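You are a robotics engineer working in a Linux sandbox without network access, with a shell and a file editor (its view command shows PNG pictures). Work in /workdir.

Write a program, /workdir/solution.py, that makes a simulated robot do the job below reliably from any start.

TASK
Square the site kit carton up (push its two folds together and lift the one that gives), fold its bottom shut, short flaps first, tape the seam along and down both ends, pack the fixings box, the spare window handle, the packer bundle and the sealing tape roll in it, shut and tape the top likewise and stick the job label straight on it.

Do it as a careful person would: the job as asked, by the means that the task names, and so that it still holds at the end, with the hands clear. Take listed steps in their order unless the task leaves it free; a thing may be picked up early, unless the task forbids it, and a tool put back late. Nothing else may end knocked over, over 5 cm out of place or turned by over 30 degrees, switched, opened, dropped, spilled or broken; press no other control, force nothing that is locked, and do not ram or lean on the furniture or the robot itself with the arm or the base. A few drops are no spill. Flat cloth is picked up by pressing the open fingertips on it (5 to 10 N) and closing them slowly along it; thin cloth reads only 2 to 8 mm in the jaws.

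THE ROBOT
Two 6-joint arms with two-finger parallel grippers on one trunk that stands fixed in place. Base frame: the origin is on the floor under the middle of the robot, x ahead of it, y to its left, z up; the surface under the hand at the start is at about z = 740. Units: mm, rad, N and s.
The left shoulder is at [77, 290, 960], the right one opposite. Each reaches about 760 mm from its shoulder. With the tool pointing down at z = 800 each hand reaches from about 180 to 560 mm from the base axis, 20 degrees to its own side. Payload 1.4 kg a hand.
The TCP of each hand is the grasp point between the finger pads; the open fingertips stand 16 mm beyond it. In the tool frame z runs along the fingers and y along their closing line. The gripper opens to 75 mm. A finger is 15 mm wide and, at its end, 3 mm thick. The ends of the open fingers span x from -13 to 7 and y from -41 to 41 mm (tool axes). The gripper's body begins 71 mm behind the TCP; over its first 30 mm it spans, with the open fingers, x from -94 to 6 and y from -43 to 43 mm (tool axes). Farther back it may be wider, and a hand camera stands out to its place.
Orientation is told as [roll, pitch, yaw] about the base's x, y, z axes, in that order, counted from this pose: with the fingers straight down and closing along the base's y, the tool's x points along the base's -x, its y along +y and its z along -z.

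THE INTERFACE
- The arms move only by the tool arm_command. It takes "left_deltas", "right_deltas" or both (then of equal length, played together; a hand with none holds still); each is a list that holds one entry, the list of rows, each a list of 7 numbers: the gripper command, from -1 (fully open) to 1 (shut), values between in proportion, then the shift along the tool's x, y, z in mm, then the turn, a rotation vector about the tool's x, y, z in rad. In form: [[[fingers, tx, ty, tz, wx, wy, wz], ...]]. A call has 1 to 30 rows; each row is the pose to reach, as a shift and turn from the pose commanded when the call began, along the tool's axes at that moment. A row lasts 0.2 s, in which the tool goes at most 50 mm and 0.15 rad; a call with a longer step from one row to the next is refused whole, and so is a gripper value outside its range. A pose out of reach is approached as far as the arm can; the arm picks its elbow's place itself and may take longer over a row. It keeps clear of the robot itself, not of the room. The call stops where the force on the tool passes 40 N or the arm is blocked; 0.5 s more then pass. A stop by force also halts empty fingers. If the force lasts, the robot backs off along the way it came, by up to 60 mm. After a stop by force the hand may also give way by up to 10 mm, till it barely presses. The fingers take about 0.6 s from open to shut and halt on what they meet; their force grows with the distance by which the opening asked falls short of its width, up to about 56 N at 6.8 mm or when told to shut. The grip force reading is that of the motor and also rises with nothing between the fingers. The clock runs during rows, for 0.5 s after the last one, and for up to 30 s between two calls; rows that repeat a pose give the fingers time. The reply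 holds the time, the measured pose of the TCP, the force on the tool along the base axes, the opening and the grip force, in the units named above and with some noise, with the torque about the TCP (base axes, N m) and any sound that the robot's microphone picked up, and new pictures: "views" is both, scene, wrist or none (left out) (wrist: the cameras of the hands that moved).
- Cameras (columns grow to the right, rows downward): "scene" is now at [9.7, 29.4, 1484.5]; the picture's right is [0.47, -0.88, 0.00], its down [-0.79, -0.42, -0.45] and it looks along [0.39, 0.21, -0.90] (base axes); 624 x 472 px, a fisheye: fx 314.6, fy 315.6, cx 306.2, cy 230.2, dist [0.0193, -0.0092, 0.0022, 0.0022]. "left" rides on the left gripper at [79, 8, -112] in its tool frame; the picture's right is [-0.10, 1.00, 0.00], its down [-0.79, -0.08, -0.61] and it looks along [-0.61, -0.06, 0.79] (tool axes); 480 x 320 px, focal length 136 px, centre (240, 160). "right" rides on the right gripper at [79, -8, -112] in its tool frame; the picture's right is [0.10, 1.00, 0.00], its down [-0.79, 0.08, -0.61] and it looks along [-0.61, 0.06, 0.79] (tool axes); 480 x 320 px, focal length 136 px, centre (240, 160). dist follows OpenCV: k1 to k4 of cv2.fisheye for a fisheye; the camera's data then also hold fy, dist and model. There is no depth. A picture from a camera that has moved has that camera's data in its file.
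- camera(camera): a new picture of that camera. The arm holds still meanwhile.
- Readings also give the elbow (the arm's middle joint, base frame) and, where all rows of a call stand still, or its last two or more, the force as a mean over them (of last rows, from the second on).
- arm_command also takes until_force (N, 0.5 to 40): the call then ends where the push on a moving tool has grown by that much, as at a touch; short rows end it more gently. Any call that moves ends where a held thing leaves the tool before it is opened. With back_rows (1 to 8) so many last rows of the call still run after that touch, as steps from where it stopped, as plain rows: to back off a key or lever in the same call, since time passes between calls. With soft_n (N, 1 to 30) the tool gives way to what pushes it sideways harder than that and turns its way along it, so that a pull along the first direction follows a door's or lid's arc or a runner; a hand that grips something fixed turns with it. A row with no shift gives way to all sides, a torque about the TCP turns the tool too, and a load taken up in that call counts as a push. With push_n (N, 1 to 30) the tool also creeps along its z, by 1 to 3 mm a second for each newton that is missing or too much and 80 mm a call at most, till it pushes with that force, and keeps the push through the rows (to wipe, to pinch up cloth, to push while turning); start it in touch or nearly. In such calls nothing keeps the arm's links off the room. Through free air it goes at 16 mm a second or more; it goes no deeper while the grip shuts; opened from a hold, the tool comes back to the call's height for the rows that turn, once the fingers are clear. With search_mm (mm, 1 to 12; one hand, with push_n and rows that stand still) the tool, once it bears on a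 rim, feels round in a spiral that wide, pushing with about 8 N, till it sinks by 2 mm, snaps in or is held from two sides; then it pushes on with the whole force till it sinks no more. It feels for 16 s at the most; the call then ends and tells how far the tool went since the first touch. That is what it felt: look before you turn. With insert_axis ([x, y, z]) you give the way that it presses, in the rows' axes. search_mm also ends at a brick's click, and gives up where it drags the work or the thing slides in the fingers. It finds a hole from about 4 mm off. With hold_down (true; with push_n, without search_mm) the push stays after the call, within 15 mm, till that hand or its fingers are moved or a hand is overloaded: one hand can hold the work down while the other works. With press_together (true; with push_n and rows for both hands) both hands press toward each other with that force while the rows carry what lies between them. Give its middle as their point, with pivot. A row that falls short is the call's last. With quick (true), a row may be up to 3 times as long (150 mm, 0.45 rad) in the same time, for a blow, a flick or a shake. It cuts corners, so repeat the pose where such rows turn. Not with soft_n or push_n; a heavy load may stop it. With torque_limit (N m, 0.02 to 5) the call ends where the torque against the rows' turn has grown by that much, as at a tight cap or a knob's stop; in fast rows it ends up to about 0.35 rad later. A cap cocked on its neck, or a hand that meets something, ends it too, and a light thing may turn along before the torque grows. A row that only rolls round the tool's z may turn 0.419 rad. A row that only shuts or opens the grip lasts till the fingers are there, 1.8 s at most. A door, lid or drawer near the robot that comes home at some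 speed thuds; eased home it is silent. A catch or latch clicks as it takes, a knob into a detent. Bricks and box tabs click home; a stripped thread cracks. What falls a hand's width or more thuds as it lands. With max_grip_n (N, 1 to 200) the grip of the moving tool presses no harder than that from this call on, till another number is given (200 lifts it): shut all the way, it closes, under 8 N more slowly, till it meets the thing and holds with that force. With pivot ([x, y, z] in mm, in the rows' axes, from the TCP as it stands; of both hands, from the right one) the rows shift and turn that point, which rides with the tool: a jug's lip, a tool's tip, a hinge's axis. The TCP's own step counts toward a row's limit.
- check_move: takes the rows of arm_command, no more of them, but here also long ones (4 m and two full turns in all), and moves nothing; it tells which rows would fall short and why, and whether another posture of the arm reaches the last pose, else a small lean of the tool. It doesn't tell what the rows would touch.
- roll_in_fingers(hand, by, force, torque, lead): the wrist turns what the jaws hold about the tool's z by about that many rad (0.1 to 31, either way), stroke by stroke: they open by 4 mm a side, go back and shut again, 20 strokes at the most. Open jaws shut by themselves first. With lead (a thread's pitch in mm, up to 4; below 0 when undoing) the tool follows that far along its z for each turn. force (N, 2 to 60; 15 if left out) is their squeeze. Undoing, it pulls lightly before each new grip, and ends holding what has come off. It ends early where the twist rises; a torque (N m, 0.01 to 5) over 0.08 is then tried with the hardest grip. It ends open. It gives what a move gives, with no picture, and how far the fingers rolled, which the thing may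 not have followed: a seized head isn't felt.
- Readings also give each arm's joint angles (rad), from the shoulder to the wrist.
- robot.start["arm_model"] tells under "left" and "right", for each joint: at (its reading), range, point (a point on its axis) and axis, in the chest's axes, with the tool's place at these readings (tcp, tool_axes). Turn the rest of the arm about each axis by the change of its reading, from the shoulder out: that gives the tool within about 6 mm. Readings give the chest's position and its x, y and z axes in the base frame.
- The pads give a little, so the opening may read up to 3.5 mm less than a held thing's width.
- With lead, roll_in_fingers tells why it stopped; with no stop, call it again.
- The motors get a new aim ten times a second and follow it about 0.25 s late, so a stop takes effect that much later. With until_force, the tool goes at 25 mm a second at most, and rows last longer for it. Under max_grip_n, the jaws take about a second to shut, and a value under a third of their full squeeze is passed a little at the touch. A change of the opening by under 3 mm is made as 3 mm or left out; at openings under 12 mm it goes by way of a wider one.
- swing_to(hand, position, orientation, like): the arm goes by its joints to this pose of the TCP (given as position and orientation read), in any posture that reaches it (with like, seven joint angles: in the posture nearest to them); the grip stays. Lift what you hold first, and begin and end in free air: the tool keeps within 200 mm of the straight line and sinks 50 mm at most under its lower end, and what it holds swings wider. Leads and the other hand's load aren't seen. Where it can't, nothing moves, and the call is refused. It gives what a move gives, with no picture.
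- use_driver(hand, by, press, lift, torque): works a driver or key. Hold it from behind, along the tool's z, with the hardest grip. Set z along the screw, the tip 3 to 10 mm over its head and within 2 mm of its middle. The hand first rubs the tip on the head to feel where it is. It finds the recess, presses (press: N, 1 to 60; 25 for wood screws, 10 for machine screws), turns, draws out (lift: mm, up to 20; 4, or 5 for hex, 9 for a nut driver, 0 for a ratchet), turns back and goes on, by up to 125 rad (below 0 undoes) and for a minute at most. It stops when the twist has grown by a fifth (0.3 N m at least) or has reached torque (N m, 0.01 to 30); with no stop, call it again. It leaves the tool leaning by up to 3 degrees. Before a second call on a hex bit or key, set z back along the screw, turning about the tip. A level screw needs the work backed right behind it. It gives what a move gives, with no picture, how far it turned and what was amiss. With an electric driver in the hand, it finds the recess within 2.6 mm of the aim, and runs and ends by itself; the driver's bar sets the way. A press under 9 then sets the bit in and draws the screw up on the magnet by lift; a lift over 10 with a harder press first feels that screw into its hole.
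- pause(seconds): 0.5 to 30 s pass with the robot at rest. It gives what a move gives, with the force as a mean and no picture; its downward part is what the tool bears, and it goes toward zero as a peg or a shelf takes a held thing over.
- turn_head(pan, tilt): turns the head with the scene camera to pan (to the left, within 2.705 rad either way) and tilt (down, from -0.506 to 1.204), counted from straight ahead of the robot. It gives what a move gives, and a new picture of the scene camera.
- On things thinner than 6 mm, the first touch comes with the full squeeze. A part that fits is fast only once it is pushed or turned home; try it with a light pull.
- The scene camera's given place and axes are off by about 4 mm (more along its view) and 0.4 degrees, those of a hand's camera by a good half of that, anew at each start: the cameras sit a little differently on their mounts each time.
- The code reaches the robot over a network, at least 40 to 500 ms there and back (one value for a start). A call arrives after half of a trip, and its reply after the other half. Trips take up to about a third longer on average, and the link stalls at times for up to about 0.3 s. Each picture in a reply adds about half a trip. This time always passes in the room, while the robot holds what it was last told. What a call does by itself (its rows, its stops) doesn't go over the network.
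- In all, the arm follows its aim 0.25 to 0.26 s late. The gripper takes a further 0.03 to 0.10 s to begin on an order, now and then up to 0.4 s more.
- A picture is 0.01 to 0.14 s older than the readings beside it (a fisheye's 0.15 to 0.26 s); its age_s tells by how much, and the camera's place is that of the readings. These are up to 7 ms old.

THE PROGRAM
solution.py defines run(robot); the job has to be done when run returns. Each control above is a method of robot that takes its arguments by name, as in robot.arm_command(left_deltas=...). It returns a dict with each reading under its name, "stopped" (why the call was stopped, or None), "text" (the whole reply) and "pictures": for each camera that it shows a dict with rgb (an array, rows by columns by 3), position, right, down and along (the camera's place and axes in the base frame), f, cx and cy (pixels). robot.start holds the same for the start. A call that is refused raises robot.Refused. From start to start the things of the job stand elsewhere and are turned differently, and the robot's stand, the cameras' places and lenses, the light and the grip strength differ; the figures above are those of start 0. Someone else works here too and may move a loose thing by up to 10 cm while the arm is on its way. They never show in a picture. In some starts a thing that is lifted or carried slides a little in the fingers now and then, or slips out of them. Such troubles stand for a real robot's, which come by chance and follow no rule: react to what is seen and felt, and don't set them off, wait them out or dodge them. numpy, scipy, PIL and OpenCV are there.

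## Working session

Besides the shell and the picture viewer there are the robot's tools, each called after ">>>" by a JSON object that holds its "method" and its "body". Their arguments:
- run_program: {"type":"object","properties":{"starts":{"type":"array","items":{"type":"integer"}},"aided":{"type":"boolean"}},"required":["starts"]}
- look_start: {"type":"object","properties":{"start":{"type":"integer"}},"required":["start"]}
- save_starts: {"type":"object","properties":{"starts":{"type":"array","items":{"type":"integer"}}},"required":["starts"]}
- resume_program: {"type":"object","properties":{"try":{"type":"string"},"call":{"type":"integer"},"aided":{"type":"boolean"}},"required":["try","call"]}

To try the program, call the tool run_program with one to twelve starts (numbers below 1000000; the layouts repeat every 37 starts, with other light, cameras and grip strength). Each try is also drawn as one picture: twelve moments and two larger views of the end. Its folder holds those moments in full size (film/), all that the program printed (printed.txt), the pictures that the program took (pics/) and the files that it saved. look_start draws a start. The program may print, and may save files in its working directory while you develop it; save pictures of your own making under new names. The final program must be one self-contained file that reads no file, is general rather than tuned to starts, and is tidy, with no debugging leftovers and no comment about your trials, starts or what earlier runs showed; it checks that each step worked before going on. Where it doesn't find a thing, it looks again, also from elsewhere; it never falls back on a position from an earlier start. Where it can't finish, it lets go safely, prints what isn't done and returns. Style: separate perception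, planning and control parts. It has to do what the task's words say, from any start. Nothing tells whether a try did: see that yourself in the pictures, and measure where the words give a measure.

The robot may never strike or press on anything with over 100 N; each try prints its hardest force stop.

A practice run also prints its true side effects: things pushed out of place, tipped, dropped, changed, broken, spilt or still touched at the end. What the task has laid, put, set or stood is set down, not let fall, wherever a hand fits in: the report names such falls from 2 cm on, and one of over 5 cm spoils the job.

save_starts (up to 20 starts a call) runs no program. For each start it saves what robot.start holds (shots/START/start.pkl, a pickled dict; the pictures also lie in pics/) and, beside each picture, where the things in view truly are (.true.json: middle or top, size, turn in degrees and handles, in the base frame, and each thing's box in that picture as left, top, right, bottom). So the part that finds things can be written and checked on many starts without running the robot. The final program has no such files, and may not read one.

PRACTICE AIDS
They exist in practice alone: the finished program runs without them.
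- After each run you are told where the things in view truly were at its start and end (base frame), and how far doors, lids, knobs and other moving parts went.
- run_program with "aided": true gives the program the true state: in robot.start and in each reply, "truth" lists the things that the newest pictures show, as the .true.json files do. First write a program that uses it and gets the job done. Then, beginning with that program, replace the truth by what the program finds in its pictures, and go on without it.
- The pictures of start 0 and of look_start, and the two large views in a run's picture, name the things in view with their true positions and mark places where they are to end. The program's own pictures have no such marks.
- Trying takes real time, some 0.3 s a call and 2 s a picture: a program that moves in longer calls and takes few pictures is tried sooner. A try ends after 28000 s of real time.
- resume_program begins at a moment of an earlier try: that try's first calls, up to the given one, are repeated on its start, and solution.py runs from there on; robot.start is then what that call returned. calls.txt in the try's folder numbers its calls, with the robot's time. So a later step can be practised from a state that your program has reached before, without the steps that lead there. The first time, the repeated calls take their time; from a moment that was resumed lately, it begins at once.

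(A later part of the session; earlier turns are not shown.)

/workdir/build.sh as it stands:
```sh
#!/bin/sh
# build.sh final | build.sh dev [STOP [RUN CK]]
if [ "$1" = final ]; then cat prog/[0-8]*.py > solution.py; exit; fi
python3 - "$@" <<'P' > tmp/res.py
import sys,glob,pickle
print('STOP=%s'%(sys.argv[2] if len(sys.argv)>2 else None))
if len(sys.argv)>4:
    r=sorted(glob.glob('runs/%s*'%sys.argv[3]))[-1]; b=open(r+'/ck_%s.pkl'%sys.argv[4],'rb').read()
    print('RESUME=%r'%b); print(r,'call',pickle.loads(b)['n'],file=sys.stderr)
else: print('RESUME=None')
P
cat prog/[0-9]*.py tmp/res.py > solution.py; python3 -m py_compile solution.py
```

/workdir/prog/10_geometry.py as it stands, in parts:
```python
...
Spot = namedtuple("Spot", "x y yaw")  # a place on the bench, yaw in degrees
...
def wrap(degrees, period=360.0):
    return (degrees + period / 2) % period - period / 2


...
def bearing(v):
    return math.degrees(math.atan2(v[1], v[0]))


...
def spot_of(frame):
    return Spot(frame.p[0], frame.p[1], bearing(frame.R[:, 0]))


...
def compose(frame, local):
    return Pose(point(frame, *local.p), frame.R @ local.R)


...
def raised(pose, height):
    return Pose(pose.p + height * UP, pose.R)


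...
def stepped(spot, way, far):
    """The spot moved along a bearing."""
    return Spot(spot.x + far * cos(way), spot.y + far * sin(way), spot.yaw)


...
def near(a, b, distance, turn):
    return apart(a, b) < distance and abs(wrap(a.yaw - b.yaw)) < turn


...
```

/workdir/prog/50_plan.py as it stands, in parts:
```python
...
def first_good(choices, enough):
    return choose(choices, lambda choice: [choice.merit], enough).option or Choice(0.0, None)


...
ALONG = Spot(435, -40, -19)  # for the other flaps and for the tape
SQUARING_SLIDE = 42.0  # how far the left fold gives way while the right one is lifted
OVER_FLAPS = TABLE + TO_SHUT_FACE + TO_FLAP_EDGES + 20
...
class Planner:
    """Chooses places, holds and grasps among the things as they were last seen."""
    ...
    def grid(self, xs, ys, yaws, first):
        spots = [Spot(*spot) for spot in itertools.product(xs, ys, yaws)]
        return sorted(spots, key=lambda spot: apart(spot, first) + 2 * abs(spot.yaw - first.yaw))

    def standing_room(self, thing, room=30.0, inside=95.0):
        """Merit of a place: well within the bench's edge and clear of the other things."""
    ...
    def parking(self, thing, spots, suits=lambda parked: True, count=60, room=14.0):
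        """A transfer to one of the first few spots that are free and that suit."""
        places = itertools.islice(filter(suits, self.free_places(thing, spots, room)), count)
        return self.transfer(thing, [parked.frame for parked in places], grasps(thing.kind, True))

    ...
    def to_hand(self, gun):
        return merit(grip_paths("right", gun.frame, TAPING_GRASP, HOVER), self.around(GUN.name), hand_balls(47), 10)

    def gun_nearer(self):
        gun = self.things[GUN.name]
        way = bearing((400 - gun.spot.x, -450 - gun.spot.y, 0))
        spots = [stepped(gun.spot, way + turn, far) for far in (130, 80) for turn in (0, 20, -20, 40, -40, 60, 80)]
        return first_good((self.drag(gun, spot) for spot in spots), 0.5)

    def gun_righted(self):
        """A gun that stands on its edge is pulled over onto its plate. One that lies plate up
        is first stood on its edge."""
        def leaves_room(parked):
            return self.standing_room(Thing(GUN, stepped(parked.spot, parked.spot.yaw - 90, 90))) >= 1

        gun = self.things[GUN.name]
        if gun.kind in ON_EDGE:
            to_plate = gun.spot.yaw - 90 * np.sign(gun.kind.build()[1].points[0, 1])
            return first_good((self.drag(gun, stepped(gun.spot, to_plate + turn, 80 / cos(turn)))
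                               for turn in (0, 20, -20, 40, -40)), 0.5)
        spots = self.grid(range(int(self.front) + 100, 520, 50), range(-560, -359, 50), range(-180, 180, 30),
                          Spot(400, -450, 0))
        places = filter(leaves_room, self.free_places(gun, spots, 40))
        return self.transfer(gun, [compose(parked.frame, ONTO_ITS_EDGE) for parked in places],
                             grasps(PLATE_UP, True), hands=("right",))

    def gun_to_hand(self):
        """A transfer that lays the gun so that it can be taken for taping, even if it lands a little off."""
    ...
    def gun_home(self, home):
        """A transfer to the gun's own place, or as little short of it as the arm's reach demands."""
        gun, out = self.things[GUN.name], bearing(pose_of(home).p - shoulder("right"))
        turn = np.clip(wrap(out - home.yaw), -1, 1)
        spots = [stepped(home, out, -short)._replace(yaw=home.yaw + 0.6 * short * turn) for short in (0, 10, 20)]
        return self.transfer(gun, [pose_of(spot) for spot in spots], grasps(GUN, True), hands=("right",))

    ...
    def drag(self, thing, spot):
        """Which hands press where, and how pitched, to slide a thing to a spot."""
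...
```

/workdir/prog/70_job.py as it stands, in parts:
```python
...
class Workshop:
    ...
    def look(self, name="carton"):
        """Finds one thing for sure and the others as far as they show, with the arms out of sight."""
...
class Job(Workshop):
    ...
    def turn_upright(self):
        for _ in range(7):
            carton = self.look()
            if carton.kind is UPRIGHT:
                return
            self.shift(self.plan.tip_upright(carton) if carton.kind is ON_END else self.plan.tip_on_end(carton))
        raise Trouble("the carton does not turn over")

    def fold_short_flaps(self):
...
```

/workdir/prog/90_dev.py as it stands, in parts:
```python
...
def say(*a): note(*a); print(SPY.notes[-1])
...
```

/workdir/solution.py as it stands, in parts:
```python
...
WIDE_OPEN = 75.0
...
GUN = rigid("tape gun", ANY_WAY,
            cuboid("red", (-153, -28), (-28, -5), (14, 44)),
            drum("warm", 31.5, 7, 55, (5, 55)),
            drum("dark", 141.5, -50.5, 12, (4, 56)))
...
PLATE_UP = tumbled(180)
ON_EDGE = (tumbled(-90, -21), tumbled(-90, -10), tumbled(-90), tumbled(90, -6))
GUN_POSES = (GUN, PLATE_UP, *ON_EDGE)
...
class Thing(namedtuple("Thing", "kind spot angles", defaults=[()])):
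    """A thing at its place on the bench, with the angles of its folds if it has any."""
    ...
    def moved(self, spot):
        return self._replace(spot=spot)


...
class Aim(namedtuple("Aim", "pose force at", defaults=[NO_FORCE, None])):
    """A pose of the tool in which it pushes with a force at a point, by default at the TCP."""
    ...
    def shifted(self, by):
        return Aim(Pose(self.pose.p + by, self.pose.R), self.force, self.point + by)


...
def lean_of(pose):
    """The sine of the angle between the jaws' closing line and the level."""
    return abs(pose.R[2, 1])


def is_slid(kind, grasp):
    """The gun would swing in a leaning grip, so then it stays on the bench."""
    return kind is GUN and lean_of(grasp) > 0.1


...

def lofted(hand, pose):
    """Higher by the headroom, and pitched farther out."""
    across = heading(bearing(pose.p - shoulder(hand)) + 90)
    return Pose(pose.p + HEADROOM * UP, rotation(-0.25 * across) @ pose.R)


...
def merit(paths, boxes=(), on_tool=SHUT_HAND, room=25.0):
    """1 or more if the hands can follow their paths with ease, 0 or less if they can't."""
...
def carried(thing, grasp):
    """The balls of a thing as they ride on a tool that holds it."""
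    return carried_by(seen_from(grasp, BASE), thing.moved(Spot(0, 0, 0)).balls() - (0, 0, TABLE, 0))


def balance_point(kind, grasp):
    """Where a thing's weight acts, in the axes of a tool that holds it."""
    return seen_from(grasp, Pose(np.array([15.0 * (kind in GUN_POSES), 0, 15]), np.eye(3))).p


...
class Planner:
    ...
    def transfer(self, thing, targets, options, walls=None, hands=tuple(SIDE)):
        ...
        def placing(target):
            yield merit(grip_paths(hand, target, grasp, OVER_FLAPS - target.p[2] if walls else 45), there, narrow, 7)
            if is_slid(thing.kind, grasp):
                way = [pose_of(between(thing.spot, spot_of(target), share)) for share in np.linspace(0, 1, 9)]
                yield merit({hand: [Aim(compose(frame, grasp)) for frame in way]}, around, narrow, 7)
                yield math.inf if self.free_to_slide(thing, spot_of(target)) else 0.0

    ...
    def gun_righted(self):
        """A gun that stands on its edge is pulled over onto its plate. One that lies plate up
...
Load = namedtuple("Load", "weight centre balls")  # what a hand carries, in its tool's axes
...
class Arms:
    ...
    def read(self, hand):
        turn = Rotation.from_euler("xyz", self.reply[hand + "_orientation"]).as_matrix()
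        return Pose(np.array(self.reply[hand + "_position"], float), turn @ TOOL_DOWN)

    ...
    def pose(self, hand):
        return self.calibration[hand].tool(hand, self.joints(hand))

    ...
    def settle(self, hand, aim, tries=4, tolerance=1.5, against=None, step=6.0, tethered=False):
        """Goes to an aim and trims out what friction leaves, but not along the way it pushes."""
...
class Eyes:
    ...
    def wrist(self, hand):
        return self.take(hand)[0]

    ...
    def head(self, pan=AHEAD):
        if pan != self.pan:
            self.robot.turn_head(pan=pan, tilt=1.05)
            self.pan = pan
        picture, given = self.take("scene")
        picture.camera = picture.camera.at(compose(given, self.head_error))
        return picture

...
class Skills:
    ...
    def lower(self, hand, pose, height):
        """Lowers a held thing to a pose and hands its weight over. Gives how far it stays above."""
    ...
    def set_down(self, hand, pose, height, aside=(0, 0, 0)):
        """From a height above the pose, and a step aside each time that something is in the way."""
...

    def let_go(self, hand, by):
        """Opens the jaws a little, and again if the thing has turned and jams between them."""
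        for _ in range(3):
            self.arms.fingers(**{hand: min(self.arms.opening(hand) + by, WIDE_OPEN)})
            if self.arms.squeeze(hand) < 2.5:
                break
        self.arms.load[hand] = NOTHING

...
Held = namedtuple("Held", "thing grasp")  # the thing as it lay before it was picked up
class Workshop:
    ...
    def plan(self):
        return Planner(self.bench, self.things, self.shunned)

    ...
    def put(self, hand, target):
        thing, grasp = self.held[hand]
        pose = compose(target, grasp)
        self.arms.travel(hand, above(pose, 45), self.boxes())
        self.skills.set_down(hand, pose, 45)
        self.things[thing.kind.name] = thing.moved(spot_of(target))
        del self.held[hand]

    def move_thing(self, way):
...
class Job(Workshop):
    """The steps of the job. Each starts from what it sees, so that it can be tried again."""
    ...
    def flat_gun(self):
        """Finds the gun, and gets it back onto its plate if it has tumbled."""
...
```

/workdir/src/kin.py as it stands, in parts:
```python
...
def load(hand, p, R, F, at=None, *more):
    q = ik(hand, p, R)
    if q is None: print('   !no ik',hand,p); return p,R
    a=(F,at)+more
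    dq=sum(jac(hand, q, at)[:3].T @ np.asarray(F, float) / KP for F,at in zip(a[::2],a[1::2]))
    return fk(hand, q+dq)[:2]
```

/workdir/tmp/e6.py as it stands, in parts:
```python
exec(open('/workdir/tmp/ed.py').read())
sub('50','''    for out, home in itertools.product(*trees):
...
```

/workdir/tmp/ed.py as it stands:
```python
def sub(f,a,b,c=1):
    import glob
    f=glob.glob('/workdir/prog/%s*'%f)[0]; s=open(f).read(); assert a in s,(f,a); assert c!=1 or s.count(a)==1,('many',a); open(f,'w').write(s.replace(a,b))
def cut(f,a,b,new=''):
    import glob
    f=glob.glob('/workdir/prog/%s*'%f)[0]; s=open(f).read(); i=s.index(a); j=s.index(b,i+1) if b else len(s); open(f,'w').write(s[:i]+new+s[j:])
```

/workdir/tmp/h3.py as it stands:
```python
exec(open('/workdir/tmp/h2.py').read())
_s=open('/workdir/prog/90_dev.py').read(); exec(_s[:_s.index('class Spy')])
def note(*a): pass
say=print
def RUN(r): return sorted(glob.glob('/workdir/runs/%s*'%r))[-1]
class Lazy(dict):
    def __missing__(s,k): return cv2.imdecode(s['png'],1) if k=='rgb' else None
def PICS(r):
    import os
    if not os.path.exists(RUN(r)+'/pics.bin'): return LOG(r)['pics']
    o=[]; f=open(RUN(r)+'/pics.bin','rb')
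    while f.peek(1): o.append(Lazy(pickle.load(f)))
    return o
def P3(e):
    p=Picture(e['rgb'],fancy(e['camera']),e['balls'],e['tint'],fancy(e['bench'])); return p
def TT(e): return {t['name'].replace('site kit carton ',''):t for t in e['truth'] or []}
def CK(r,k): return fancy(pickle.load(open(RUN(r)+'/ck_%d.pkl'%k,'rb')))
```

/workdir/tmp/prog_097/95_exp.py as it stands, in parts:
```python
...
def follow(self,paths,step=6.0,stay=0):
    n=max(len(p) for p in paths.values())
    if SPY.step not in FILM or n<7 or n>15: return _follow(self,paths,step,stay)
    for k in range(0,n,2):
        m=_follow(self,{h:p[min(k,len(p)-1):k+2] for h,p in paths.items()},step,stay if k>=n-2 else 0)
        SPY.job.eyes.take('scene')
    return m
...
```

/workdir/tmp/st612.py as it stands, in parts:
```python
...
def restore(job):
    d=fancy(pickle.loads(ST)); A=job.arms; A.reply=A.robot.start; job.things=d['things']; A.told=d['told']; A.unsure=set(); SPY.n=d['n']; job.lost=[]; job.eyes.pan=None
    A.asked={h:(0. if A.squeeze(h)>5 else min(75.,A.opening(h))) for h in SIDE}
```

```bash
cd /workdir; cat > tmp/e1.py <<'EOF'
exec(open('/workdir/tmp/ed.py').read())
sub('45','''def lofted(hand, pose):''','''def out_from_under(pose):
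    """The way out for jaws that lie one above the other: what they let go sinks onto the lower one."""
    under = Aim(raised(pose, -24))
    return [under, under.shifted(-70 * pose.R[:, 2])]


def lofted(hand, pose):''')
sub('50','''            if is_slid(thing.kind, grasp):
                way = [pose_of''','''            if thing.kind is PLATE_UP:
                yield merit({hand: out_from_under(compose(target, grasp))}, there, narrow, 7)
            if is_slid(thing.kind, grasp):
                way = [pose_of''')
sub('65','''    def let_go(self, hand, by):''','''    def set_on_edge(self, hand, pose, height):
        self.lower(hand, pose, height)
        self.let_go(hand, WIDE_OPEN)
        under, away = out_from_under(pose)
        self.arms.settle(hand, under, 3, step=4)
        self.follow({hand: [away]})

    def let_go(self, hand, by):''')
sub('70','''        self.skills.set_down(hand, pose, 45)
        self.things[thing.kind.name] = thing.moved(spot_of(target))
        del self.held[hand]
''','''        if lean_of(target) > 0.9:
            self.skills.set_on_edge(hand, pose, 45)
            self.things[GUN.name] = Thing(ON_EDGE[0], stepped(spot_of(target), spot_of(target).yaw - 90, 55))
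        else:
            self.skills.set_down(hand, pose, 45)
            self.things[thing.kind.name] = thing.moved(spot_of(target))
        del self.held[hand]
''')
EOF
python3 tmp/e1.py; grep -n "def spot_of" -A4 prog/10_geometry.py; cat > tmp/exp_q.py <<'EOF'
def dev_steps(job):
    def exp():
        restore(job); A=job.arms; S=job.skills; h='right'
        way=job.plan.gun_righted().option; gun=job.things.pop(GUN.name)
        print('target',spot_of(way.target),way.grasp)
        A.load[h]=Load(5.3,balance_point(PLATE_UP,way.grasp),carried(gun,way.grasp))
        job.held[h]=Held(gun,way.grasp)
        job.put(h,way.target); print(job.things[GUN.name].spot); job.eyes.head(); job.eyes.wrist(h)
        g=job.flat_gun(); say('flat',np.array(g.spot).round())
    return [('prep',job.prepare)]*7+[('exp',exp),('back',job.put_gun_back)]
_mg=Job.move_gun
def mg(self,planned):
    g=self.things.get(GUN.name); say('move_gun',getattr(planned,'__name__','home'),g and (GUN_POSES.index(g.kind),np.array(g.spot).round().tolist()))
    return _mg(self,planned)
Job.move_gun=mg
TRIES=0
EOF
./build.sh dev 20 098_start612 6; cat tmp/st612.py tmp/exp_q.py >> solution.py; python3 -c "import ast;ast.parse(open('solution.py').read())"; cat prog/90_dev.py prog/95_exp.py
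```

```text
82:def spot_of(frame):
83-    return Spot(frame.p[0], frame.p[1], bearing(frame.R[:, 0]))
84-
85-
86-def point(frame, *local):
import pickle, traceback, time
np.set_printoptions(precision=1, suppress=True, linewidth=170)
ALLKINDS={k:v for k,v in list(globals().items()) if isinstance(v,Kind)}
ALLKINDS.update({"EDGE%d"%i:k for i,k in enumerate(ON_EDGE)})
def plain(x):
    if isinstance(x,Kind): return ('#kind',[k for k,v in ALLKINDS.items() if v is x][0])
    if isinstance(x,tuple) and hasattr(x,'_fields'): return ('#nt',type(x).__name__,[plain(v) for v in x])
    if isinstance(x,Camera): return ('#cam',plain(x.pose),x.focal,x.centre,x.distortion)
    if isinstance(x,dict): return {k:plain(v) for k,v in x.items() if k not in ('pictures','robot','arms','eyes','skills','arm_model','text')}
    if isinstance(x,(list,tuple)): return type(x)(plain(v) for v in x)
    return x
def fancy(x):
    if isinstance(x,tuple) and len(x) and isinstance(x[0],str) and x[0][:1]=='#':
        if x[0]=='#kind': return ALLKINDS[x[1]]
        if x[0]=='#cam': return Camera(fancy(x[1]),*x[2:])
        return globals()[x[1]](*[fancy(v) for v in x[2]])
    if isinstance(x,dict): return {k:fancy(v) for k,v in x.items()}
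    if isinstance(x,(list,tuple)): return type(x)(fancy(v) for v in x)
    return x
class Spy:
    def __init__(s,robot): s.r=robot; s.start=robot.start; s.Refused=robot.Refused; s.n=0; s.T={}; s.calls=[]; s.pics=[]; s.notes=[]; s.job=None; s.raw=None
    def __getattr__(s,name):
        def call(**k):
            r=getattr(s.r,name)(**k); s.n+=1; s.raw=r
            for t in r.get('truth') or []: s.T[t['name'].replace('site kit carton ','')]=t
            if 'left_position' in r:
                import sys; f=sys._getframe(1); st=[]
                while f: st.append('%s:%d'%(f.f_code.co_name,f.f_lineno)); f=f.f_back
                s.calls.append(dict(told=s.job and plain(dict(s.job.arms.told)),n=s.n,name=name,stack=st[:8],reply=plain({a:b for a,b in r.items() if a!='truth'})))
            return r
        return call
SPY=None
def note(*a):
    SPY.notes.append('#%d '%SPY.n+' '.join('%.2f'%x if isinstance(x,float) else str(x) for x in a))
def say(*a): note(*a); print(SPY.notes[-1])
_take=Eyes.take
def take(self,name):
    p,g=_take(self,name); j=SPY.job
    flush()
    SPY.pics.append(dict(n=SPY.n,cam=name,png=cv2.imencode('.png',np.asarray(SPY.raw['pictures'][name]['rgb'],np.uint8),[cv2.IMWRITE_PNG_COMPRESSION,1])[1],picture=p,given=plain(g),things=plain(j.things),bench=plain(j.bench),truth=SPY.raw.get('truth'),step=SPY.step,q={h:self.arms.joints(h) for h in SIDE},read=plain({h:self.arms.read(h) for h in SIDE}),cal=plain(self.arms.calibration)))
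    return p,g
Eyes.take=take
def state(job): return plain(dict(job=vars(job),A=vars(job.arms),E=vars(job.eyes),n=SPY.n,T=SPY.T))
def flush():
    while SPY.pics:
        e=SPY.pics.pop()
        with open('pics.bin','ab') as f: pickle.dump(dict(e,picture=None,camera=plain(e['picture'].camera),balls=e['picture'].arms,tint=e['picture'].tint),f)
def dump():
    flush(); pickle.dump(dict(calls=SPY.calls,notes=SPY.notes),open('log.pkl','wb')); open('notes.txt','w').write('\n'.join(SPY.notes)+'\n')
def run(robot):
    global SPY
    SPY=Spy(robot); job=SPY.job=Job(SPY); at=None; SPY.step=''
    if RESUME:
        d=fancy(pickle.loads(RESUME)); vars(job).update(d['job']); vars(job.arms).update(d['A']); vars(job.eyes).update(d['E']); SPY.n=d['n']; SPY.T=d['T']; at=d['at']; job.eyes.bench=job.bench
    try:
        for k,(name,step) in enumerate(dev_steps(job)):
            if at is not None and k<=at: continue
            SPY.step=name; t0=time.process_time(); job.attempt(step,TRIES); note('== %d %s'%(k,name),'cpu',time.process_time()-t0,'clock',job.arms.reply['clock'])
            try: pickle.dump(dict(state(job),at=k),open('ck_%d.pkl'%k,'wb'))
            except Exception as e: say('no checkpoint',repr(e))
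            if STOP is not None and k>=STOP: break
        say('ended after',k,name)
    except Exception as e:
        say('FAILED in',k,name,repr(e)); note(traceback.format_exc()); print(traceback.format_exc().splitlines()[-3])
    finally: dump()
TRIES=3
def dev_steps(job): return job.steps()
_follow=Skills.follow
def follow(self,paths,step=6.0,stay=0):
    n=max(len(p) for p in paths.values())
    if SPY.step not in FILM or n<7 or n>15: return _follow(self,paths,step,stay)
    for k in range(0,n,2):
        m=_follow(self,{h:p[min(k,len(p)-1):k+2] for h,p in paths.items()},step,stay if k>=n-2 else 0)
        SPY.job.eyes.take('scene')
    return m
Skills.follow=follow
FILM=[]
_go=Taping.go
def go(self,*a,**k):
    r=_go(self,*a,**k)
    SPY.k=SPY.k+1 if 'k' in vars(SPY) else 1
    if SNAP and SPY.k%SNAP==0: SPY.job.eyes.take('scene')
    return r
Taping.go=go
SNAP=6

_bend=Skills.bend_flaps
def bend(self,on_flap,*a):
    f=self.follow; k=[0]
    def fo(*a,**kw):
        r=f(*a,**kw); k[0]+=1
        if BSNAP and k[0]%BSNAP==0: SPY.job.eyes.take('scene')
        return r
    self.follow=fo
    try: return _bend(self,on_flap,*a)
    finally: del self.follow
Skills.bend_flaps=bend
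BSNAP=3runs/098_start612 call 302
```

>>> {"method": "resume_program", "body": {"try": "098_start612", "call": 353}}

```text
start 612: the program ran to its end; ended at 1103 s after 101 calls; force stops 0; side effects: none; picture: runs/100_start612/film.png
truly, at the start (base frame, mm): site kit carton middle [430.0, -151.0, 742.0], turned -91.0 degrees; fixings box middle [305.0, 65.0, 756.0], turned 4.0 degrees; site kit carton inside top [388.0, -150.0, 818.0], turned -91.0 degrees; spare window handle middle [461.0, 121.0, 749.0], turned -78.0 degrees; packer bundle middle [321.0, 136.0, 752.0], turned -8.0 degrees; sealing tape roll middle [362.0, 244.0, 750.0], turned -85.0 degrees; job label middle [560.0, 130.0, 815.0], turned -90.0 degrees; site kit carton front bottom flap middle [344.0, -149.0, 742.0], turned to 0.0 degrees (shut 90.0, open 0.0); site kit carton left bottom flap middle [348.0, -114.0, 748.0], turned to 0.0 degrees (shut 90.0, open 0.0); site kit carton back bottom flap middle [342.0, -299.0, 751.0], turned to 0.0 degrees (shut 90.0, open 0.0); site kit carton left wall middle [431.0, -115.0, 748.0], turned to 2.0 degrees (shut 90.0, open 0.0); site kit carton back wall middle [428.0, -300.0, 751.0], turned to 178.0 degrees (shut 90.0, open 0.0); site kit carton left top flap middle [513.0, -116.0, 748.0], turned to 0.0 degrees (shut 90.0, open 0.0); site kit carton front top flap middle [516.0, -152.0, 742.0], turned to 0.0 degrees (shut 90.0, open 0.0); site kit carton back top flap middle [515.0, -301.0, 751.0], turned to 0.0 degrees (shut 90.0, open 0.0); red tape gun middle [419.0, -536.0, 769.0], turned 10.0 degrees
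truly, at the end (base frame, mm): site kit carton middle [288.0, -74.0, 864.0], turned -21.0 degrees; fixings box middle [374.0, 408.0, 756.0], turned 11.0 degrees; site kit carton inside top [316.0, -2.0, 906.0], turned -21.0 degrees; spare window handle middle [295.0, 337.0, 749.0], turned 4.0 degrees; packer bundle middle [493.0, 400.0, 752.0], turned 6.0 degrees; sealing tape roll middle [362.0, 244.0, 750.0], turned -85.0 degrees; job label middle [560.0, 130.0, 815.0], turned -90.0 degrees; red tape gun middle [351.0, -364.0, 769.0], turned 162.0 degrees; site kit carton front top flap middle [288.0, -74.0, 778.0], turned to -0.1 degrees (shut 90.0, open 0.0); site kit carton front bottom flap middle [298.0, -47.0, 937.0], turned to 48.4 degrees (shut 90.0, open 0.0); site kit carton right top flap middle [422.0, -43.0, 782.0], turned to 0.0 degrees (shut 90.0, open 0.0); site kit carton right bottom flap middle [387.0, -29.0, 907.0], turned to 91.7 degrees (shut 90.0, open 0.0); site kit carton left bottom flap middle [248.0, 22.0, 909.0], turned to 88.1 degrees (shut 90.0, open 0.0); site kit carton left wall middle [213.0, 37.0, 864.0], turned to 88.4 degrees (shut 90.0, open 0.0); site kit carton back bottom flap middle [337.0, 41.0, 937.0], turned to 49.4 degrees (shut 90.0, open 0.0); site kit carton left top flap middle [214.0, 37.0, 782.0], turned to 0.5 degrees (shut 90.0, open 0.0)
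truly, parts that move: site kit carton front bottom flap turns from 90 (shut) to 0 (open) degrees: 0 at the start, 0 to 48.4 on the way, 48.4 at the end; site kit carton left bottom flap turns from 90 (shut) to 0 (open) degrees: 0 at the start, 0 to 88.1 on the way, 88.1 at the end; site kit carton back bottom flap turns from 90 (shut) to 0 (open) degrees: 0 at the start, 0 to 49.4 on the way, 49.4 at the end; site kit carton left wall turns from 90 (shut) to 0 (open) degrees: 2 at the start, 2 to 88.4 on the way, 88.4 at the end; site kit carton back wall turns from 90 (shut) to 0 (open) degrees: 178 at the start, 178 to 178 on the way, 178 at the end; site kit carton left top flap turns from 90 (shut) to 0 (open) degrees: 0 at the start, 0 to 0.5 on the way, 0.5 at the end; site kit carton front top flap turns from 90 (shut) to 0 (open) degrees: 0 at the start, -0.1 to 0 on the way, -0.1 at the end; site kit carton back top flap turns from 90 (shut) to 0 (open) degrees: 0 at the start, 0 to 0 on the way, 0 at the end
target Spot(x=np.float64(472.0), y=np.float64(-460.0), yaw=-150.0) Pose(p=array([-72. ,  16.5,  25.3]), R=array([[ 1. , -0. , -0.3],
       [-0. , -1. ,  0. ],
       [-0.3,  0. , -1. ]]))
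Spot(x=np.float64(444.5), y=np.float64(-412.3686027918559), yaw=-150.0)
#368 move_gun gun_righted (2, [465.0, -396.0, -153.0])
#382 flat [ 448. -357. -164.]
#383 move_gun home (0, [448.0, -357.0, -165.0])
#396 move_gun home (0, [399.0, -477.0, -171.0])
#408 move_gun home (0, [411.0, -364.0, 170.0])
#420 move_gun home (0, [407.0, -473.0, 179.0])
#432 move_gun home (0, [376.0, -354.0, 177.0])
#444 move_gun home (0, [415.0, -477.0, 163.0])
#454 TROUBLE the tape gun is not back in its place
#454 FAILED in 8 back Trouble('the tape gun is not back in its place')
  File "solution.py", line 3268, in attempt
```

```bash
cd /workdir; cat tmp/fg4.py; cat tmp/sq2.py | head -20; grep -n "def spot_off" -A22 prog/50_plan.py; grep -n "def drag" -A22 prog/50_plan.py; grep -n "def press_places" -A14 prog/45_moves.py; grep -n "TAPING_GRASP =" -A3 prog/45_moves.py; grep -v find runs/100_start612/notes.txt | head -30
```

```text
# false positives: search all gun poses anywhere, in pictures where the gun is in the hand / or flat
exec(open('/workdir/tmp/h3.py').read())
def trial(r,e,tag):
    p=P3(e); th=fancy(e['things']); b=fancy(e['bench']); others=[t for n,t in th.items() if n!='tape gun']; o=''
    for i,k in enumerate(GUN_POSES):
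        t=Thing(k,Spot(b.spot.x-80,b.spot.y,0))
        for reach in (660,40): t,sc=search(p,t,others,reach,k.yaws)
        t,fit=refine([p],t,others)
        o+=' | %d (%d,%d) s%.2f f%.2f n%d c%d'%(i,t.spot.x,t.spot.y,sc,fit.support,fit.points,cover(p,t)) if fits(fit) else ''
    print(r[4:],e['n'],tag,o)
for r in ('082_start357','084_start411','092_start526','093_start576'):
    for e in [e for e in PICS(r) if e['cam']=='scene'][-3:]: trial(r,e,'fallen')
for r in ('093_start559','093_start570','093_start572','093_start579','093_start580','093_start583','093_start585','093_start586'):
    P=[e for e in PICS(r) if e['cam']=='scene']
    e=P[-1]; trial(r,e,str(np.array(fancy(e['things'])['tape gun'].spot).round()))
exec(open('/workdir/tmp/h3.py').read())
def state(r,k=2):
    ck=CK(r,k); j=ck['job']; return Planner(j['bench'],dict(j['things']))
def show(P,c,xs,ys,yaws):
    boxes=P.obstacles('carton'); x0=max(355,int(P.front)+55)
    for yaw in yaws:
      for x in xs:
        o=''
        for y in ys:
            t=c.moved(Spot(x,y,yaw)); tube=Thing(LYING,Spot(*point(t.frame,-42,0,0)[:2],yaw),(90.,))
            m=[merit(squaring_paths(t),boxes,room=15),P.standing_room(t._replace(angles=(125.,)),10),P.passage(tube,FlapHold(tube,ACROSS._replace(x=x0),1,0,0)),fit_flap_hold(tube,ASLANT,boxes).merit]
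            m.append(P.drag(c,t.spot).merit)
            o+=' | %d '%y+' '.join('%4.1f'%np.clip(v,-9,9) for v in m)
        print(yaw,x,o)
if __name__=='__main__':
  for r,s in (('378',(378,-227,-69)),('401',(355,-74,-69)),('398',(384,-194,-102))):
    P=state('083_start'+r,1); c=P.things['carton'].moved(Spot(*s)); P.things['carton']=c
    print(r,'front %.0f'%P.front,np.round(P.things['label feeder'].spot),np.round(P.things['tape gun'].spot),'squaring/room/passage/hold/drag')
    show(P,c,(355,380),(-150,-190,-225,-260),(-70,-85,-100))
656:    def spot_off(self, carton, hidden):
657-        """Well away from a place that the carton hides or crowds, and rather to its left."""
658-        def merits(there):
659-            yield ramp(abs(there.spot.y - hidden.y) + 0.4 * (hidden.x - there.spot.x), 100, 320)
660-            yield self.standing_room(there, inside=80.0)
661-
662-        return self.spot_for(carton, merits, self.carton_spots((-10, -20), Spot(350, 160, -10)))
663-
664-    def tipping_spot(self, carton, tipping):
665-        def merits(there):
666-            yield self.standing_room(there)
667-            yield fit_hold(tipping(there, there.spot), self.around("carton")).merit
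668-
669-        return self.spot_for(carton, merits, self.carton_spots((-12, 0), carton.spot))
670-
671-    def tip_on_end(self, carton):
672-        def onward(on_end):
673-            yield fit_hold(tipping_upright(on_end, on_end.spot), self.around("carton")).merit
674-
675-        spot = self.tipping_spot(carton, tipping_on_end)
676-        if spot != carton.spot:
677-            return self.carry(carton, spot)
678-        spots = self.carton_spots((-12, 0), Spot(420, carton.spot.y / 2, -12))[:90]
524:    def drag(self, thing, spot):
525-        """Which hands press where, and how pitched, to slide a thing to a spot."""
526-        def path(press):
527-            return [pressing_on(press, way[k], up) for k, up in ((0, 40), (0, 0), (2, 0), (4, 0), (4, 40))]
528-
529-        def pressing(places):
530-            found = [choose((Press(hand, place, pitch, roll * SIDE[hand]) for pitch in (10, 22, 34, 45, 55, 62)
531-                             for roll in (1, -1)), lambda press: [merit({hand: path(press)}, boxes, room=12)])
532-                     for hand, place in places.items()]
533-            worst = min(choice.merit for choice in found)
534-            if worst > 0 and len(found) == 2:
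535-                worst = min(worst, (arms_apart(*(path(choice.option) for choice in found)) - 25) / 10)
536-            return Choice(worst, Drag([choice.option for choice in found], thing, spot))
537-
538-        boxes = self.obstacles(thing.kind.name) + (thing.boxes()[2:3] if thing.kind in ON_EDGE else [])
539-        way = [between(thing.spot, spot, share) for share in np.linspace(0, 1, 5)]
540-        if not self.free_to_slide(thing, spot):
541-            return Choice(0.0, None)
542-        return first_good(map(pressing, press_places(thing, spot)), 1.0)
543-
544-    def passage(self, carton, hold):
545-        """Merit of the room that the carton has on its way, or of what it gains if it starts with little."""
546-        first, *later = (carton_on_its_way(carton, hold, share) for share in np.linspace(0, 0.8, 11))
337:def press_places(thing, spot):
338-    """Where hands may press on a thing: both on the lying carton, so that it can be turned."""
339-    if thing.kind in GUN_POSES:
340-        roll = thing.kind.build()[1].points
341-        x, y, _ = roll.mean(0) + 18 * Y * (thing.kind is PLATE_UP)
342-        return [{hand: (x, y, roll[:, 2].max())} for hand in ("right", "left")]
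343-    if thing.kind is not LYING:
344-        grip, top = GRIPS[thing.kind], max(points[:, 2].max() for _, points in thing.kind.build())
345-        return [{hand: (x, grip.y, top)} for hand in SIDE for x in grip.xs]
346-    if not is_flat(thing):
347-        middle = np.mean(folds(thing.angles[0])[1::2], axis=0) + CARD * UP
348-        return [{hand: middle - SIDE[hand] * half * X for hand in SIDE} for half in (85, 65)]
349-    yaw, middle = (thing.spot.yaw + spot.yaw) / 2, np.array([WIDTH / 2, 0, 2 * CARD])
350-    return [{hand: np.clip(middle + SIDE[hand] * half * heading(90 - yaw + skew) - nearer * heading(-yaw),
351-                           (-95, -105, 0), (245, 105, 9)) for hand in SIDE}
222:TAPING_GRASP = Pose(np.array([-55.0, -16.5, 26.0]), tool_axes(leaning(15, 0), -Y))
223-
224-
225-def with_roller(carton, place, slope, force=NO_FORCE):
#362 follow {'right': [-0.0, -0.0, -8.0]}
#368 look [('leaf', [791.0, -195.0, 0.0]), ('cart', [325.0, -4.0, -20.0]), ('labe', [568.0, 130.0, 0.0]), ('seal', [369.0, 242.0, -0.0]), ('fixi', [380.0, 407.0, 11.0]), ('wind', [299.0, 333.0, 3.0]), ('pack', [499.0, 399.0, 6.0]), ('tape', [465.0, -396.0, -153.0])]
#368 move_gun gun_righted (2, [465.0, -396.0, -153.0])
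#372 confirm tape gun [ 1.1  1.  -0.5] [] 0.79 112
#373 follow {'right': [-0.0, 0.0, 7.0]}
#374 follow {'right': [-10.0, 3.0, -7.0]}
#375 follow {'right': [-11.0, 4.0, -12.0]}
#376 follow {'right': [-2.0, 2.0, -8.0]}
#377 follow {'right': [-1.0, 0.0, -9.0]}
#378 follow {'right': [-12.0, 3.0, -13.0]}
#379 follow {'right': [-0.0, 1.0, -8.0]}
#382 look [('leaf', [791.0, -195.0, 0.0]), ('cart', [324.0, -4.0, -20.0]), ('labe', [568.0, 130.0, 0.0]), ('seal', [369.0, 242.0, -0.0]), ('fixi', [380.0, 407.0, 11.0]), ('wind', [299.0, 333.0, 3.0]), ('pack', [499.0, 399.0, 6.0]), ('tape', [448.0, -357.0, -164.0])]
#382 flat [ 448. -357. -164.]
#382 == 7 exp cpu 5.02 clock 933.40
#383 look [('leaf', [791.0, -195.0, 0.0]), ('cart', [324.0, -4.0, -20.0]), ('labe', [568.0, 130.0, 0.0]), ('seal', [369.0, 242.0, -0.0]), ('fixi', [380.0, 407.0, 11.0]), ('wind', [299.0, 333.0, 3.0]), ('pack', [499.0, 399.0, 6.0]), ('tape', [448.0, -357.0, -165.0])]
#383 move_gun home (0, [448.0, -357.0, -165.0])
#386 confirm tape gun [ 0.9 -0.6  0.2] [] 0.69 97
#387 follow {'right': [2.0, 1.0, 5.0]}
#388 follow {'right': [-9.0, 3.0, -1.0]}
#389 follow {'right': [20.0, 15.0, 1.0]}
#390 follow {'right': [10.0, -3.0, 1.0]}
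#391 follow {'right': [1.0, -2.0, 1.0]}
#392 follow {'right': [4.0, 0.0, -0.0]}
#393 follow {'right': [-2.0, 1.0, -8.0]}
#396 look [('leaf', [791.0, -195.0, 0.0]), ('cart', [324.0, -4.0, -20.0]), ('labe', [568.0, 130.0, 0.0]), ('seal', [369.0, 242.0, -0.0]), ('fixi', [380.0, 407.0, 11.0]), ('wind', [299.0, 333.0, 3.0]), ('pack', [499.0, 399.0, 6.0]), ('tape', [399.0, -477.0, -171.0])]
#396 move_gun home (0, [399.0, -477.0, -171.0])
#399 confirm tape gun [ 0.7  0.1 -0.5] [] 0.65 102
#399 scores 0.74317485 0.74317485
#400 follow {'right': [3.0, -1.0, 5.0]}
#401 follow {'right': [-7.0, 5.0, -0.0]}
```

```bash
cd /workdir; cat > tmp/e1.py <<'EOF'
exec(open('/workdir/tmp/ed.py').read())
cut('50','''    def gun_nearer(self):''','''    def gun_righted(self):''','''    def gun_nearer(self):
        """A transfer that turns the gun part of the way round, or else a drag towards the right arm."""
        def ways():
            for yaw in (0, 60, -50, 110, -90):
                if abs(wrap(yaw - GUN_YARD.yaw)) < abs(wrap(gun.spot.yaw - GUN_YARD.yaw)) - 20:
                    spots = self.grid(range(int(self.front) + 90, 520, 50), range(-600, -349, 50), (yaw,), GUN_YARD)
                    yield self.parking(gun, spots, count=12)
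            for far, turn in itertools.product((130, 80), (0, 20, -20, 40, -40, 60, 80)):
                yield self.drag(gun, stepped(gun.spot, bearing(np.subtract(GUN_YARD, gun.spot)) + turn, far))

        gun = self.things[GUN.name]
        return first_good(ways(), 0.5)

''')
sub('50','''range(-180, 180, 30),
                          Spot(400, -450, 0))''','''range(-180, 180, 30), GUN_YARD)''')
sub('50','''SQUARING_SLIDE = 42.0''','''GUN_YARD = Spot(400, -450, 10)  # where the right arm handles the gun with ease
SQUARING_SLIDE = 42.0''')
EOF
python3 tmp/e1.py; ./build.sh dev; cat > tmp/fg5.py <<'EOF'
exec(open('/workdir/tmp/h3.py').read())
import time
r=sys.argv[1]; j=CK(r,5)['job']; rng=np.random.default_rng(int(sys.argv[2])); home=j['things']['tape gun'].spot
print('home',np.round(home),'front',j['bench'].spot.x-345)
for n in range(int(sys.argv[3])):
    th=dict(j['things']); th['carton']=th['carton'].moved(Spot(350,60,-15))
    P=Planner(j['bench'],th)
    while True:
        g=Thing(GUN,Spot(rng.uniform(P.front+60,640),rng.uniform(-650,-200),rng.uniform(-180,180))); th['tape gun']=g
        if P.standing_room(g,5,60)>=1: break
    t0=time.process_time(); o=''
    for goal in ('hand','home'):
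        th['tape gun']=g; o+='\n  %s %s'%(goal,np.round(g.spot))
        for k in range(6):
            gun=th['tape gun']
            if (P.to_hand(gun)>(0.8 if k==0 else .5)) if goal=='hand' else near(gun.spot,home,28,16): o+=' OK'; break
            w=(P.gun_to_hand() if goal=='hand' else P.gun_home(home)).option; tag='p'
            if not w: w=P.gun_nearer().option; tag='n'
            if not w: o+=' STUCK'; break
            s=w.spot if isinstance(w,Drag) else spot_of(w.target); th['tape gun']=gun.moved(s)
            o+=' -%s%s-> %s'%(tag,'D' if isinstance(w,Drag) else w.hand[0]+'s'*is_slid(GUN,w.grasp),np.round(s))
        else: o+=' LOOP'
    print(o,'%.0fs'%(time.process_time()-t0),flush=True)
EOF
(OMP_NUM_THREADS=1 timeout 500 python3 tmp/fg5.py 098_start612 1 14 > tmp/a.out 2>&1 &  OMP_NUM_THREADS=1 timeout 500 python3 tmp/fg5.py 098_start596 2 14 > tmp/b.out 2>&1; wait); cat tmp/a.out tmp/b.out | grep -v '^$'
```

```text
home [ 437. -537.   11.] front 223.22780342882368
Traceback (most recent call last):
  File "/workdir/tmp/fg5.py", line 21, in <module>
    o+=' -%s%s-> %s'%(tag,'D' if isinstance(w,Drag) else w.hand[0]+'s'*is_slid(GUN,w.grasp),np.round(s))
                                                                   ~~~^~~~~~~~~~~~~~~~~~~~~
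TypeError: can't multiply sequence by non-int of type 'numpy.bool'
home [ 436. -554.   12.] front 262.5847590164533
Traceback (most recent call last):
  File "/workdir/tmp/fg5.py", line 21, in <module>
    o+=' -%s%s-> %s'%(tag,'D' if isinstance(w,Drag) else w.hand[0]+'s'*is_slid(GUN,w.grasp),np.round(s))
                                                                   ~~~^~~~~~~~~~~~~~~~~~~~~
TypeError: can't multiply sequence by non-int of type 'numpy.bool'
```

```bash
cd /workdir; sed -i "s/'s'\*is_slid(GUN,w.grasp)/'s'*int(is_slid(GUN,w.grasp))/" tmp/fg5.py
(OMP_NUM_THREADS=1 timeout 400 python3 tmp/fg5.py 098_start612 1 14 > tmp/a.out 2>&1 &  OMP_NUM_THREADS=1 timeout 400 python3 tmp/fg5.py 098_start596 2 14 > tmp/b.out 2>&1; wait); cat tmp/a.out tmp/b.out | grep -v '^$' | tr -s ' '
```

```text
home [ 437. -537. 11.] front 223.22780342882368
 hand [ 466. -222. -128.] -pr-> [ 472. -550. 44.] OK
 home [ 466. -222. -128.] -nr-> [ 412. -450. 60.] -pr-> [ 437. -537. 11.] OK 1s
 hand [ 622. -510. -28.] -pr-> [ 472. -550. 44.] OK
 home [ 622. -510. -28.] -pr-> [ 437. -537. 11.] OK 1s
 hand [ 578. -466. 18.] -pr-> [ 472. -550. 44.] OK
 home [ 578. -466. 18.] -pr-> [ 437. -537. 11.] OK 1s
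 hand [ 293. -311. 14.] -prs-> [ 297. -500. 65.] OK
 home [ 293. -311. 14.] -nD-> [ 372. -414. 14.] -pr-> [ 437. -537. 11.] OK 1s
 hand [ 401. -295. -71.] OK
 home [ 401. -295. -71.] -pr-> [ 437. -537. 11.] OK 0s
 hand [ 445. -590. -35.] -pr-> [ 422. -600. 35.] OK
 home [ 445. -590. -35.] -pr-> [ 437. -537. 11.] OK 1s
 hand [ 355. -532. 90.] OK
 home [ 355. -532. 90.] -prs-> [ 437. -537. 11.] OK 0s
 hand [ 383. -432. 173.] -pr-> [ 372. -650. 27.] OK
 home [ 383. -432. 173.] -nr-> [ 412. -450. 60.] -pr-> [ 437. -537. 11.] OK 1s
 hand [ 382. -578. 169.] -pr-> [ 372. -650. 27.] OK
 home [ 382. -578. 169.] -nr-> [ 412. -450. 60.] -pr-> [ 437. -537. 11.] OK 1s
 hand [ 467. -598. 44.] -prs-> [ 422. -600. 35.] OK
 home [ 467. -598. 44.] -prs-> [ 437. -537. 11.] OK 1s
 hand [ 560. -374. 150.] -pr-> [ 497. -500. 50.] OK
 home [ 560. -374. 150.] -nr-> [ 412. -450. 60.] -pr-> [ 437. -537. 11.] OK 1s
 hand [ 297. -412. -15.] -prs-> [ 297. -575. 56.] OK
 home [ 297. -412. -15.] -nD-> [ 419. -457. -15.] -pr-> [ 437. -537. 11.] OK 0s
 hand [ 305. -361. 127.] OK
 home [ 305. -361. 127.] -prs-> [ 437. -537. 11.] OK 0s
 hand [ 495. -533. 122.] -pr-> [ 472. -550. 44.] OK
 home [ 495. -533. 122.] -nr-> [ 412. -450. 60.] -pr-> [ 437. -537. 11.] OK 1s
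home [ 436. -554. 12.] front 262.5847590164533
 hand [ 405. -516. 113.] -pr-> [ 412. -625. 32.] OK
 home [ 405. -516. 113.] -nr-> [ 402. -450. 60.] -pr-> [ 436. -554. 12.] OK 1s
 hand [ 351. -380. 82.] OK
 home [ 351. -380. 82.] -pr-> [ 436. -554. 12.] OK 0s
 hand [ 382. -625. -81.] -pr-> [ 387. -650. 28.] OK
 home [ 382. -625. -81.] -pr-> [ 436. -554. 12.] OK 1s
 hand [ 531. -397. -126.] -pr-> [ 512. -475. 54.] OK
 home [ 531. -397. -126.] -pr-> [ 436. -554. 12.] OK 1s
 hand [ 460. -349. -28.] -pr-> [ 462. -550. 43.] OK
 home [ 460. -349. -28.] -pr-> [ 436. -554. 12.] OK 1s
 hand [ 523. -215. 66.] OK
 home [ 523. -215. 66.] -pr-> [ 436. -554. 12.] OK 0s
 hand [ 447. -566. -55.] -pr-> [ 437. -600. 36.] OK
 home [ 447. -566. -55.] -pr-> [ 436. -554. 12.] OK 1s
 hand [ 485. -249. 99.] OK
 home [ 485. -249. 99.] -pr-> [ 436. -554. 12.] OK 0s
 hand [ 423. -234. -10.] -pr-> [ 412. -625. 32.] OK
 home [ 423. -234. -10.] -pr-> [ 436. -554. 12.] OK 1s
 hand [ 543. -602. -142.] -prs-> [ 387. -600. 32.] OK
 home [ 543. -602. -142.] -prs-> [ 436. -554. 12.] OK 1s
 hand [ 386. -252. 65.] OK
 home [ 386. -252. 65.] -pr-> [ 436. -554. 12.] OK 0s
 hand [ 592. -360. -34.] -pr-> [ 512. -475. 54.] OK
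 home [ 592. -360. -34.] -pr-> [ 436. -554. 12.] OK 1s
 hand [ 486. -383. 130.] -pr-> [ 487. -525. 47.] OK
 home [ 486. -383. 130.] -nr-> [ 402. -450. 60.] -pr-> [ 436. -554. 12.] OK 1s
 hand [ 461. -248. 41.] -pr-> [ 462. -550. 43.] OK
 home [ 461. -248. 41.] -pr-> [ 436. -554. 12.] OK 1s
```

```bash
cd /workdir; cat > tmp/e1.py <<'EOF'
exec(open('/workdir/tmp/ed.py').read())
sub('70','''        for _ in range(7):
            try:
                if self.look(GUN.name).kind is GUN:
                    return self.things[GUN.name]
            except Unseen:
                if GUN.name in self.things:
''','''        for moves in range(7):
            try:
                if self.look(GUN.name).kind is GUN:
                    return self.things[GUN.name]
            except Unseen:
                if moves > 1:
                    raise
                if GUN.name in self.things:
''')
EOF
python3 tmp/e1.py; cat build.sh; cat prog/00_head.py; grep -n "note(\|say(" prog/[0-8]* | cut -c1-110; python3 -m pyflakes --version; python3 -m pycodestyle --version; awk 'length>120{print FILENAME":"FNR": "length}' prog/[0-8]*
```

```text
#!/bin/sh
# build.sh final | build.sh dev [STOP [RUN CK]]
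if [ "$1" = final ]; then cat prog/[0-8]*.py > solution.py; exit; fi
python3 - "$@" <<'P' > tmp/res.py
import sys,glob,pickle
print('STOP=%s'%(sys.argv[2] if len(sys.argv)>2 else None))
if len(sys.argv)>4:
    r=sorted(glob.glob('runs/%s*'%sys.argv[3]))[-1]; b=open(r+'/ck_%s.pkl'%sys.argv[4],'rb').read()
    print('RESUME=%r'%b); print(r,'call',pickle.loads(b)['n'],file=sys.stderr)
else: print('RESUME=None')
P
cat prog/[0-9]*.py tmp/res.py > solution.py; python3 -m py_compile solution.py
"""Erects, packs, tapes and labels the site kit carton.

The file has these parts: geometry; models of the robot and of the things; perception;
planning; control; and the job, which ties them together. Lengths are in mm, forces in N,
joint angles in rad and all other angles in degrees.
"""

import contextlib
import functools
import itertools
import math
import re
from collections import namedtuple

import cv2
import numpy as np
from scipy.optimize import minimize
from scipy.spatial.distance import cdist
from scipy.spatial.transform import Rotation

TABLE = 740.0


class Trouble(Exception):
    """A step did not go as it should."""


class Unseen(Trouble):
    def __init__(self, name):
        super().__init__(f"the {name} is not seen")


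class Choice(namedtuple("Choice", "merit option")):
    """The best option that was found, or None, and how good it is."""

    def option_or(self, complaint):
        if self.option is None:
            raise Trouble(complaint)
        return self.option


prog/40_camera.py:366:    note('confirm',thing.kind.name,np.array(found.spot)-thing.spot,np.array(found.angles
prog/40_camera.py:371:    note('scores',here,elsewhere)
prog/40_camera.py:408:        note('find',thing.kind.name,radius,np.array(thing.spot),np.array(thing.angles),s
prog/60_control.py:112:                note('short',hand,short)
prog/60_control.py:196:            note('resync',hand,self.bend(hand))
prog/65_skills.py:14:        note('follow',{h:(self.arms.reached(h,p[-1])-p[-1].point).round().tolist() for h,
prog/65_skills.py:26:        note('grip',thing.kind.name,arms.opening(hand),arms.pose(hand).p-pose.p)
prog/65_skills.py:72:            note('caught',arms.pose(hand).p-pose.p)
prog/65_skills.py:76:        note('set',arms.opening(hand),arms.pose(hand).p-pose.p)
prog/65_skills.py:122:        note('folds',met)
prog/65_skills.py:135:            note('span',np.linalg.norm(self.arms.tip("right") - self.arms.tip("left")))
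prog/65_skills.py:163:        note('pinch',self.arms.opening(hand))
prog/65_skills.py:192:            note('cage',lifted,arms.opening('left'),arms.pose('left').p-by_the_flap(hold
prog/65_skills.py:206:            note('spread',spread())
prog/65_skills.py:228:                note('bend',angle,np.array(list(pushes.values())),np.array([angle-bent[h
prog/65_skills.py:254:            note('label pinch',arms.opening(hand))
prog/65_skills.py:287:        note('tape',np.array([x,y,z,slope]),force,'miss',rim(self.carton).R.T@(here-aim.
prog/65_skills.py:296:        note('felt',way,error)
prog/70_job.py:84:            note('cal',hand,fit.support,fit.points,fit.values[:6]*1000,fit.values[6:9])
prog/70_job.py:112:        note('look',[(n[:4],np.array(t.spot).round().tolist()) for n,t in self.things.items
prog/70_job.py:132:            note('confirm',thing.kind.name,hand,np.array(found.spot)-thing.spot,fit.support
prog/70_job.py:149:            note('slid',np.array(found.option.spot)-carton.spot)
prog/70_job.py:202:        note('shift',choice.merit,np.array(landed.spot),hold[-2:])
prog/70_job.py:372:        note('taped',seam,end,np.array(carton.angles))
prog/70_job.py:457:        note('feeder',left_behind.support,left_behind.points)
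prog/70_job.py:480:        note('label',np.array(label.spot)-spot_of(target),fit.support,fit.points)
prog/70_job.py:525:                say('TROUBLE',trouble)
prog/40_camera.py:408: 144
prog/50_plan.py:64: 122
prog/50_plan.py:196: 126
prog/65_skills.py:99: 122
prog/65_skills.py:182: 124
prog/65_skills.py:287: 130
prog/65_skills.py:305: 121
python3.13: No module named pyflakes
python3.13: No module named pycodestyle
```

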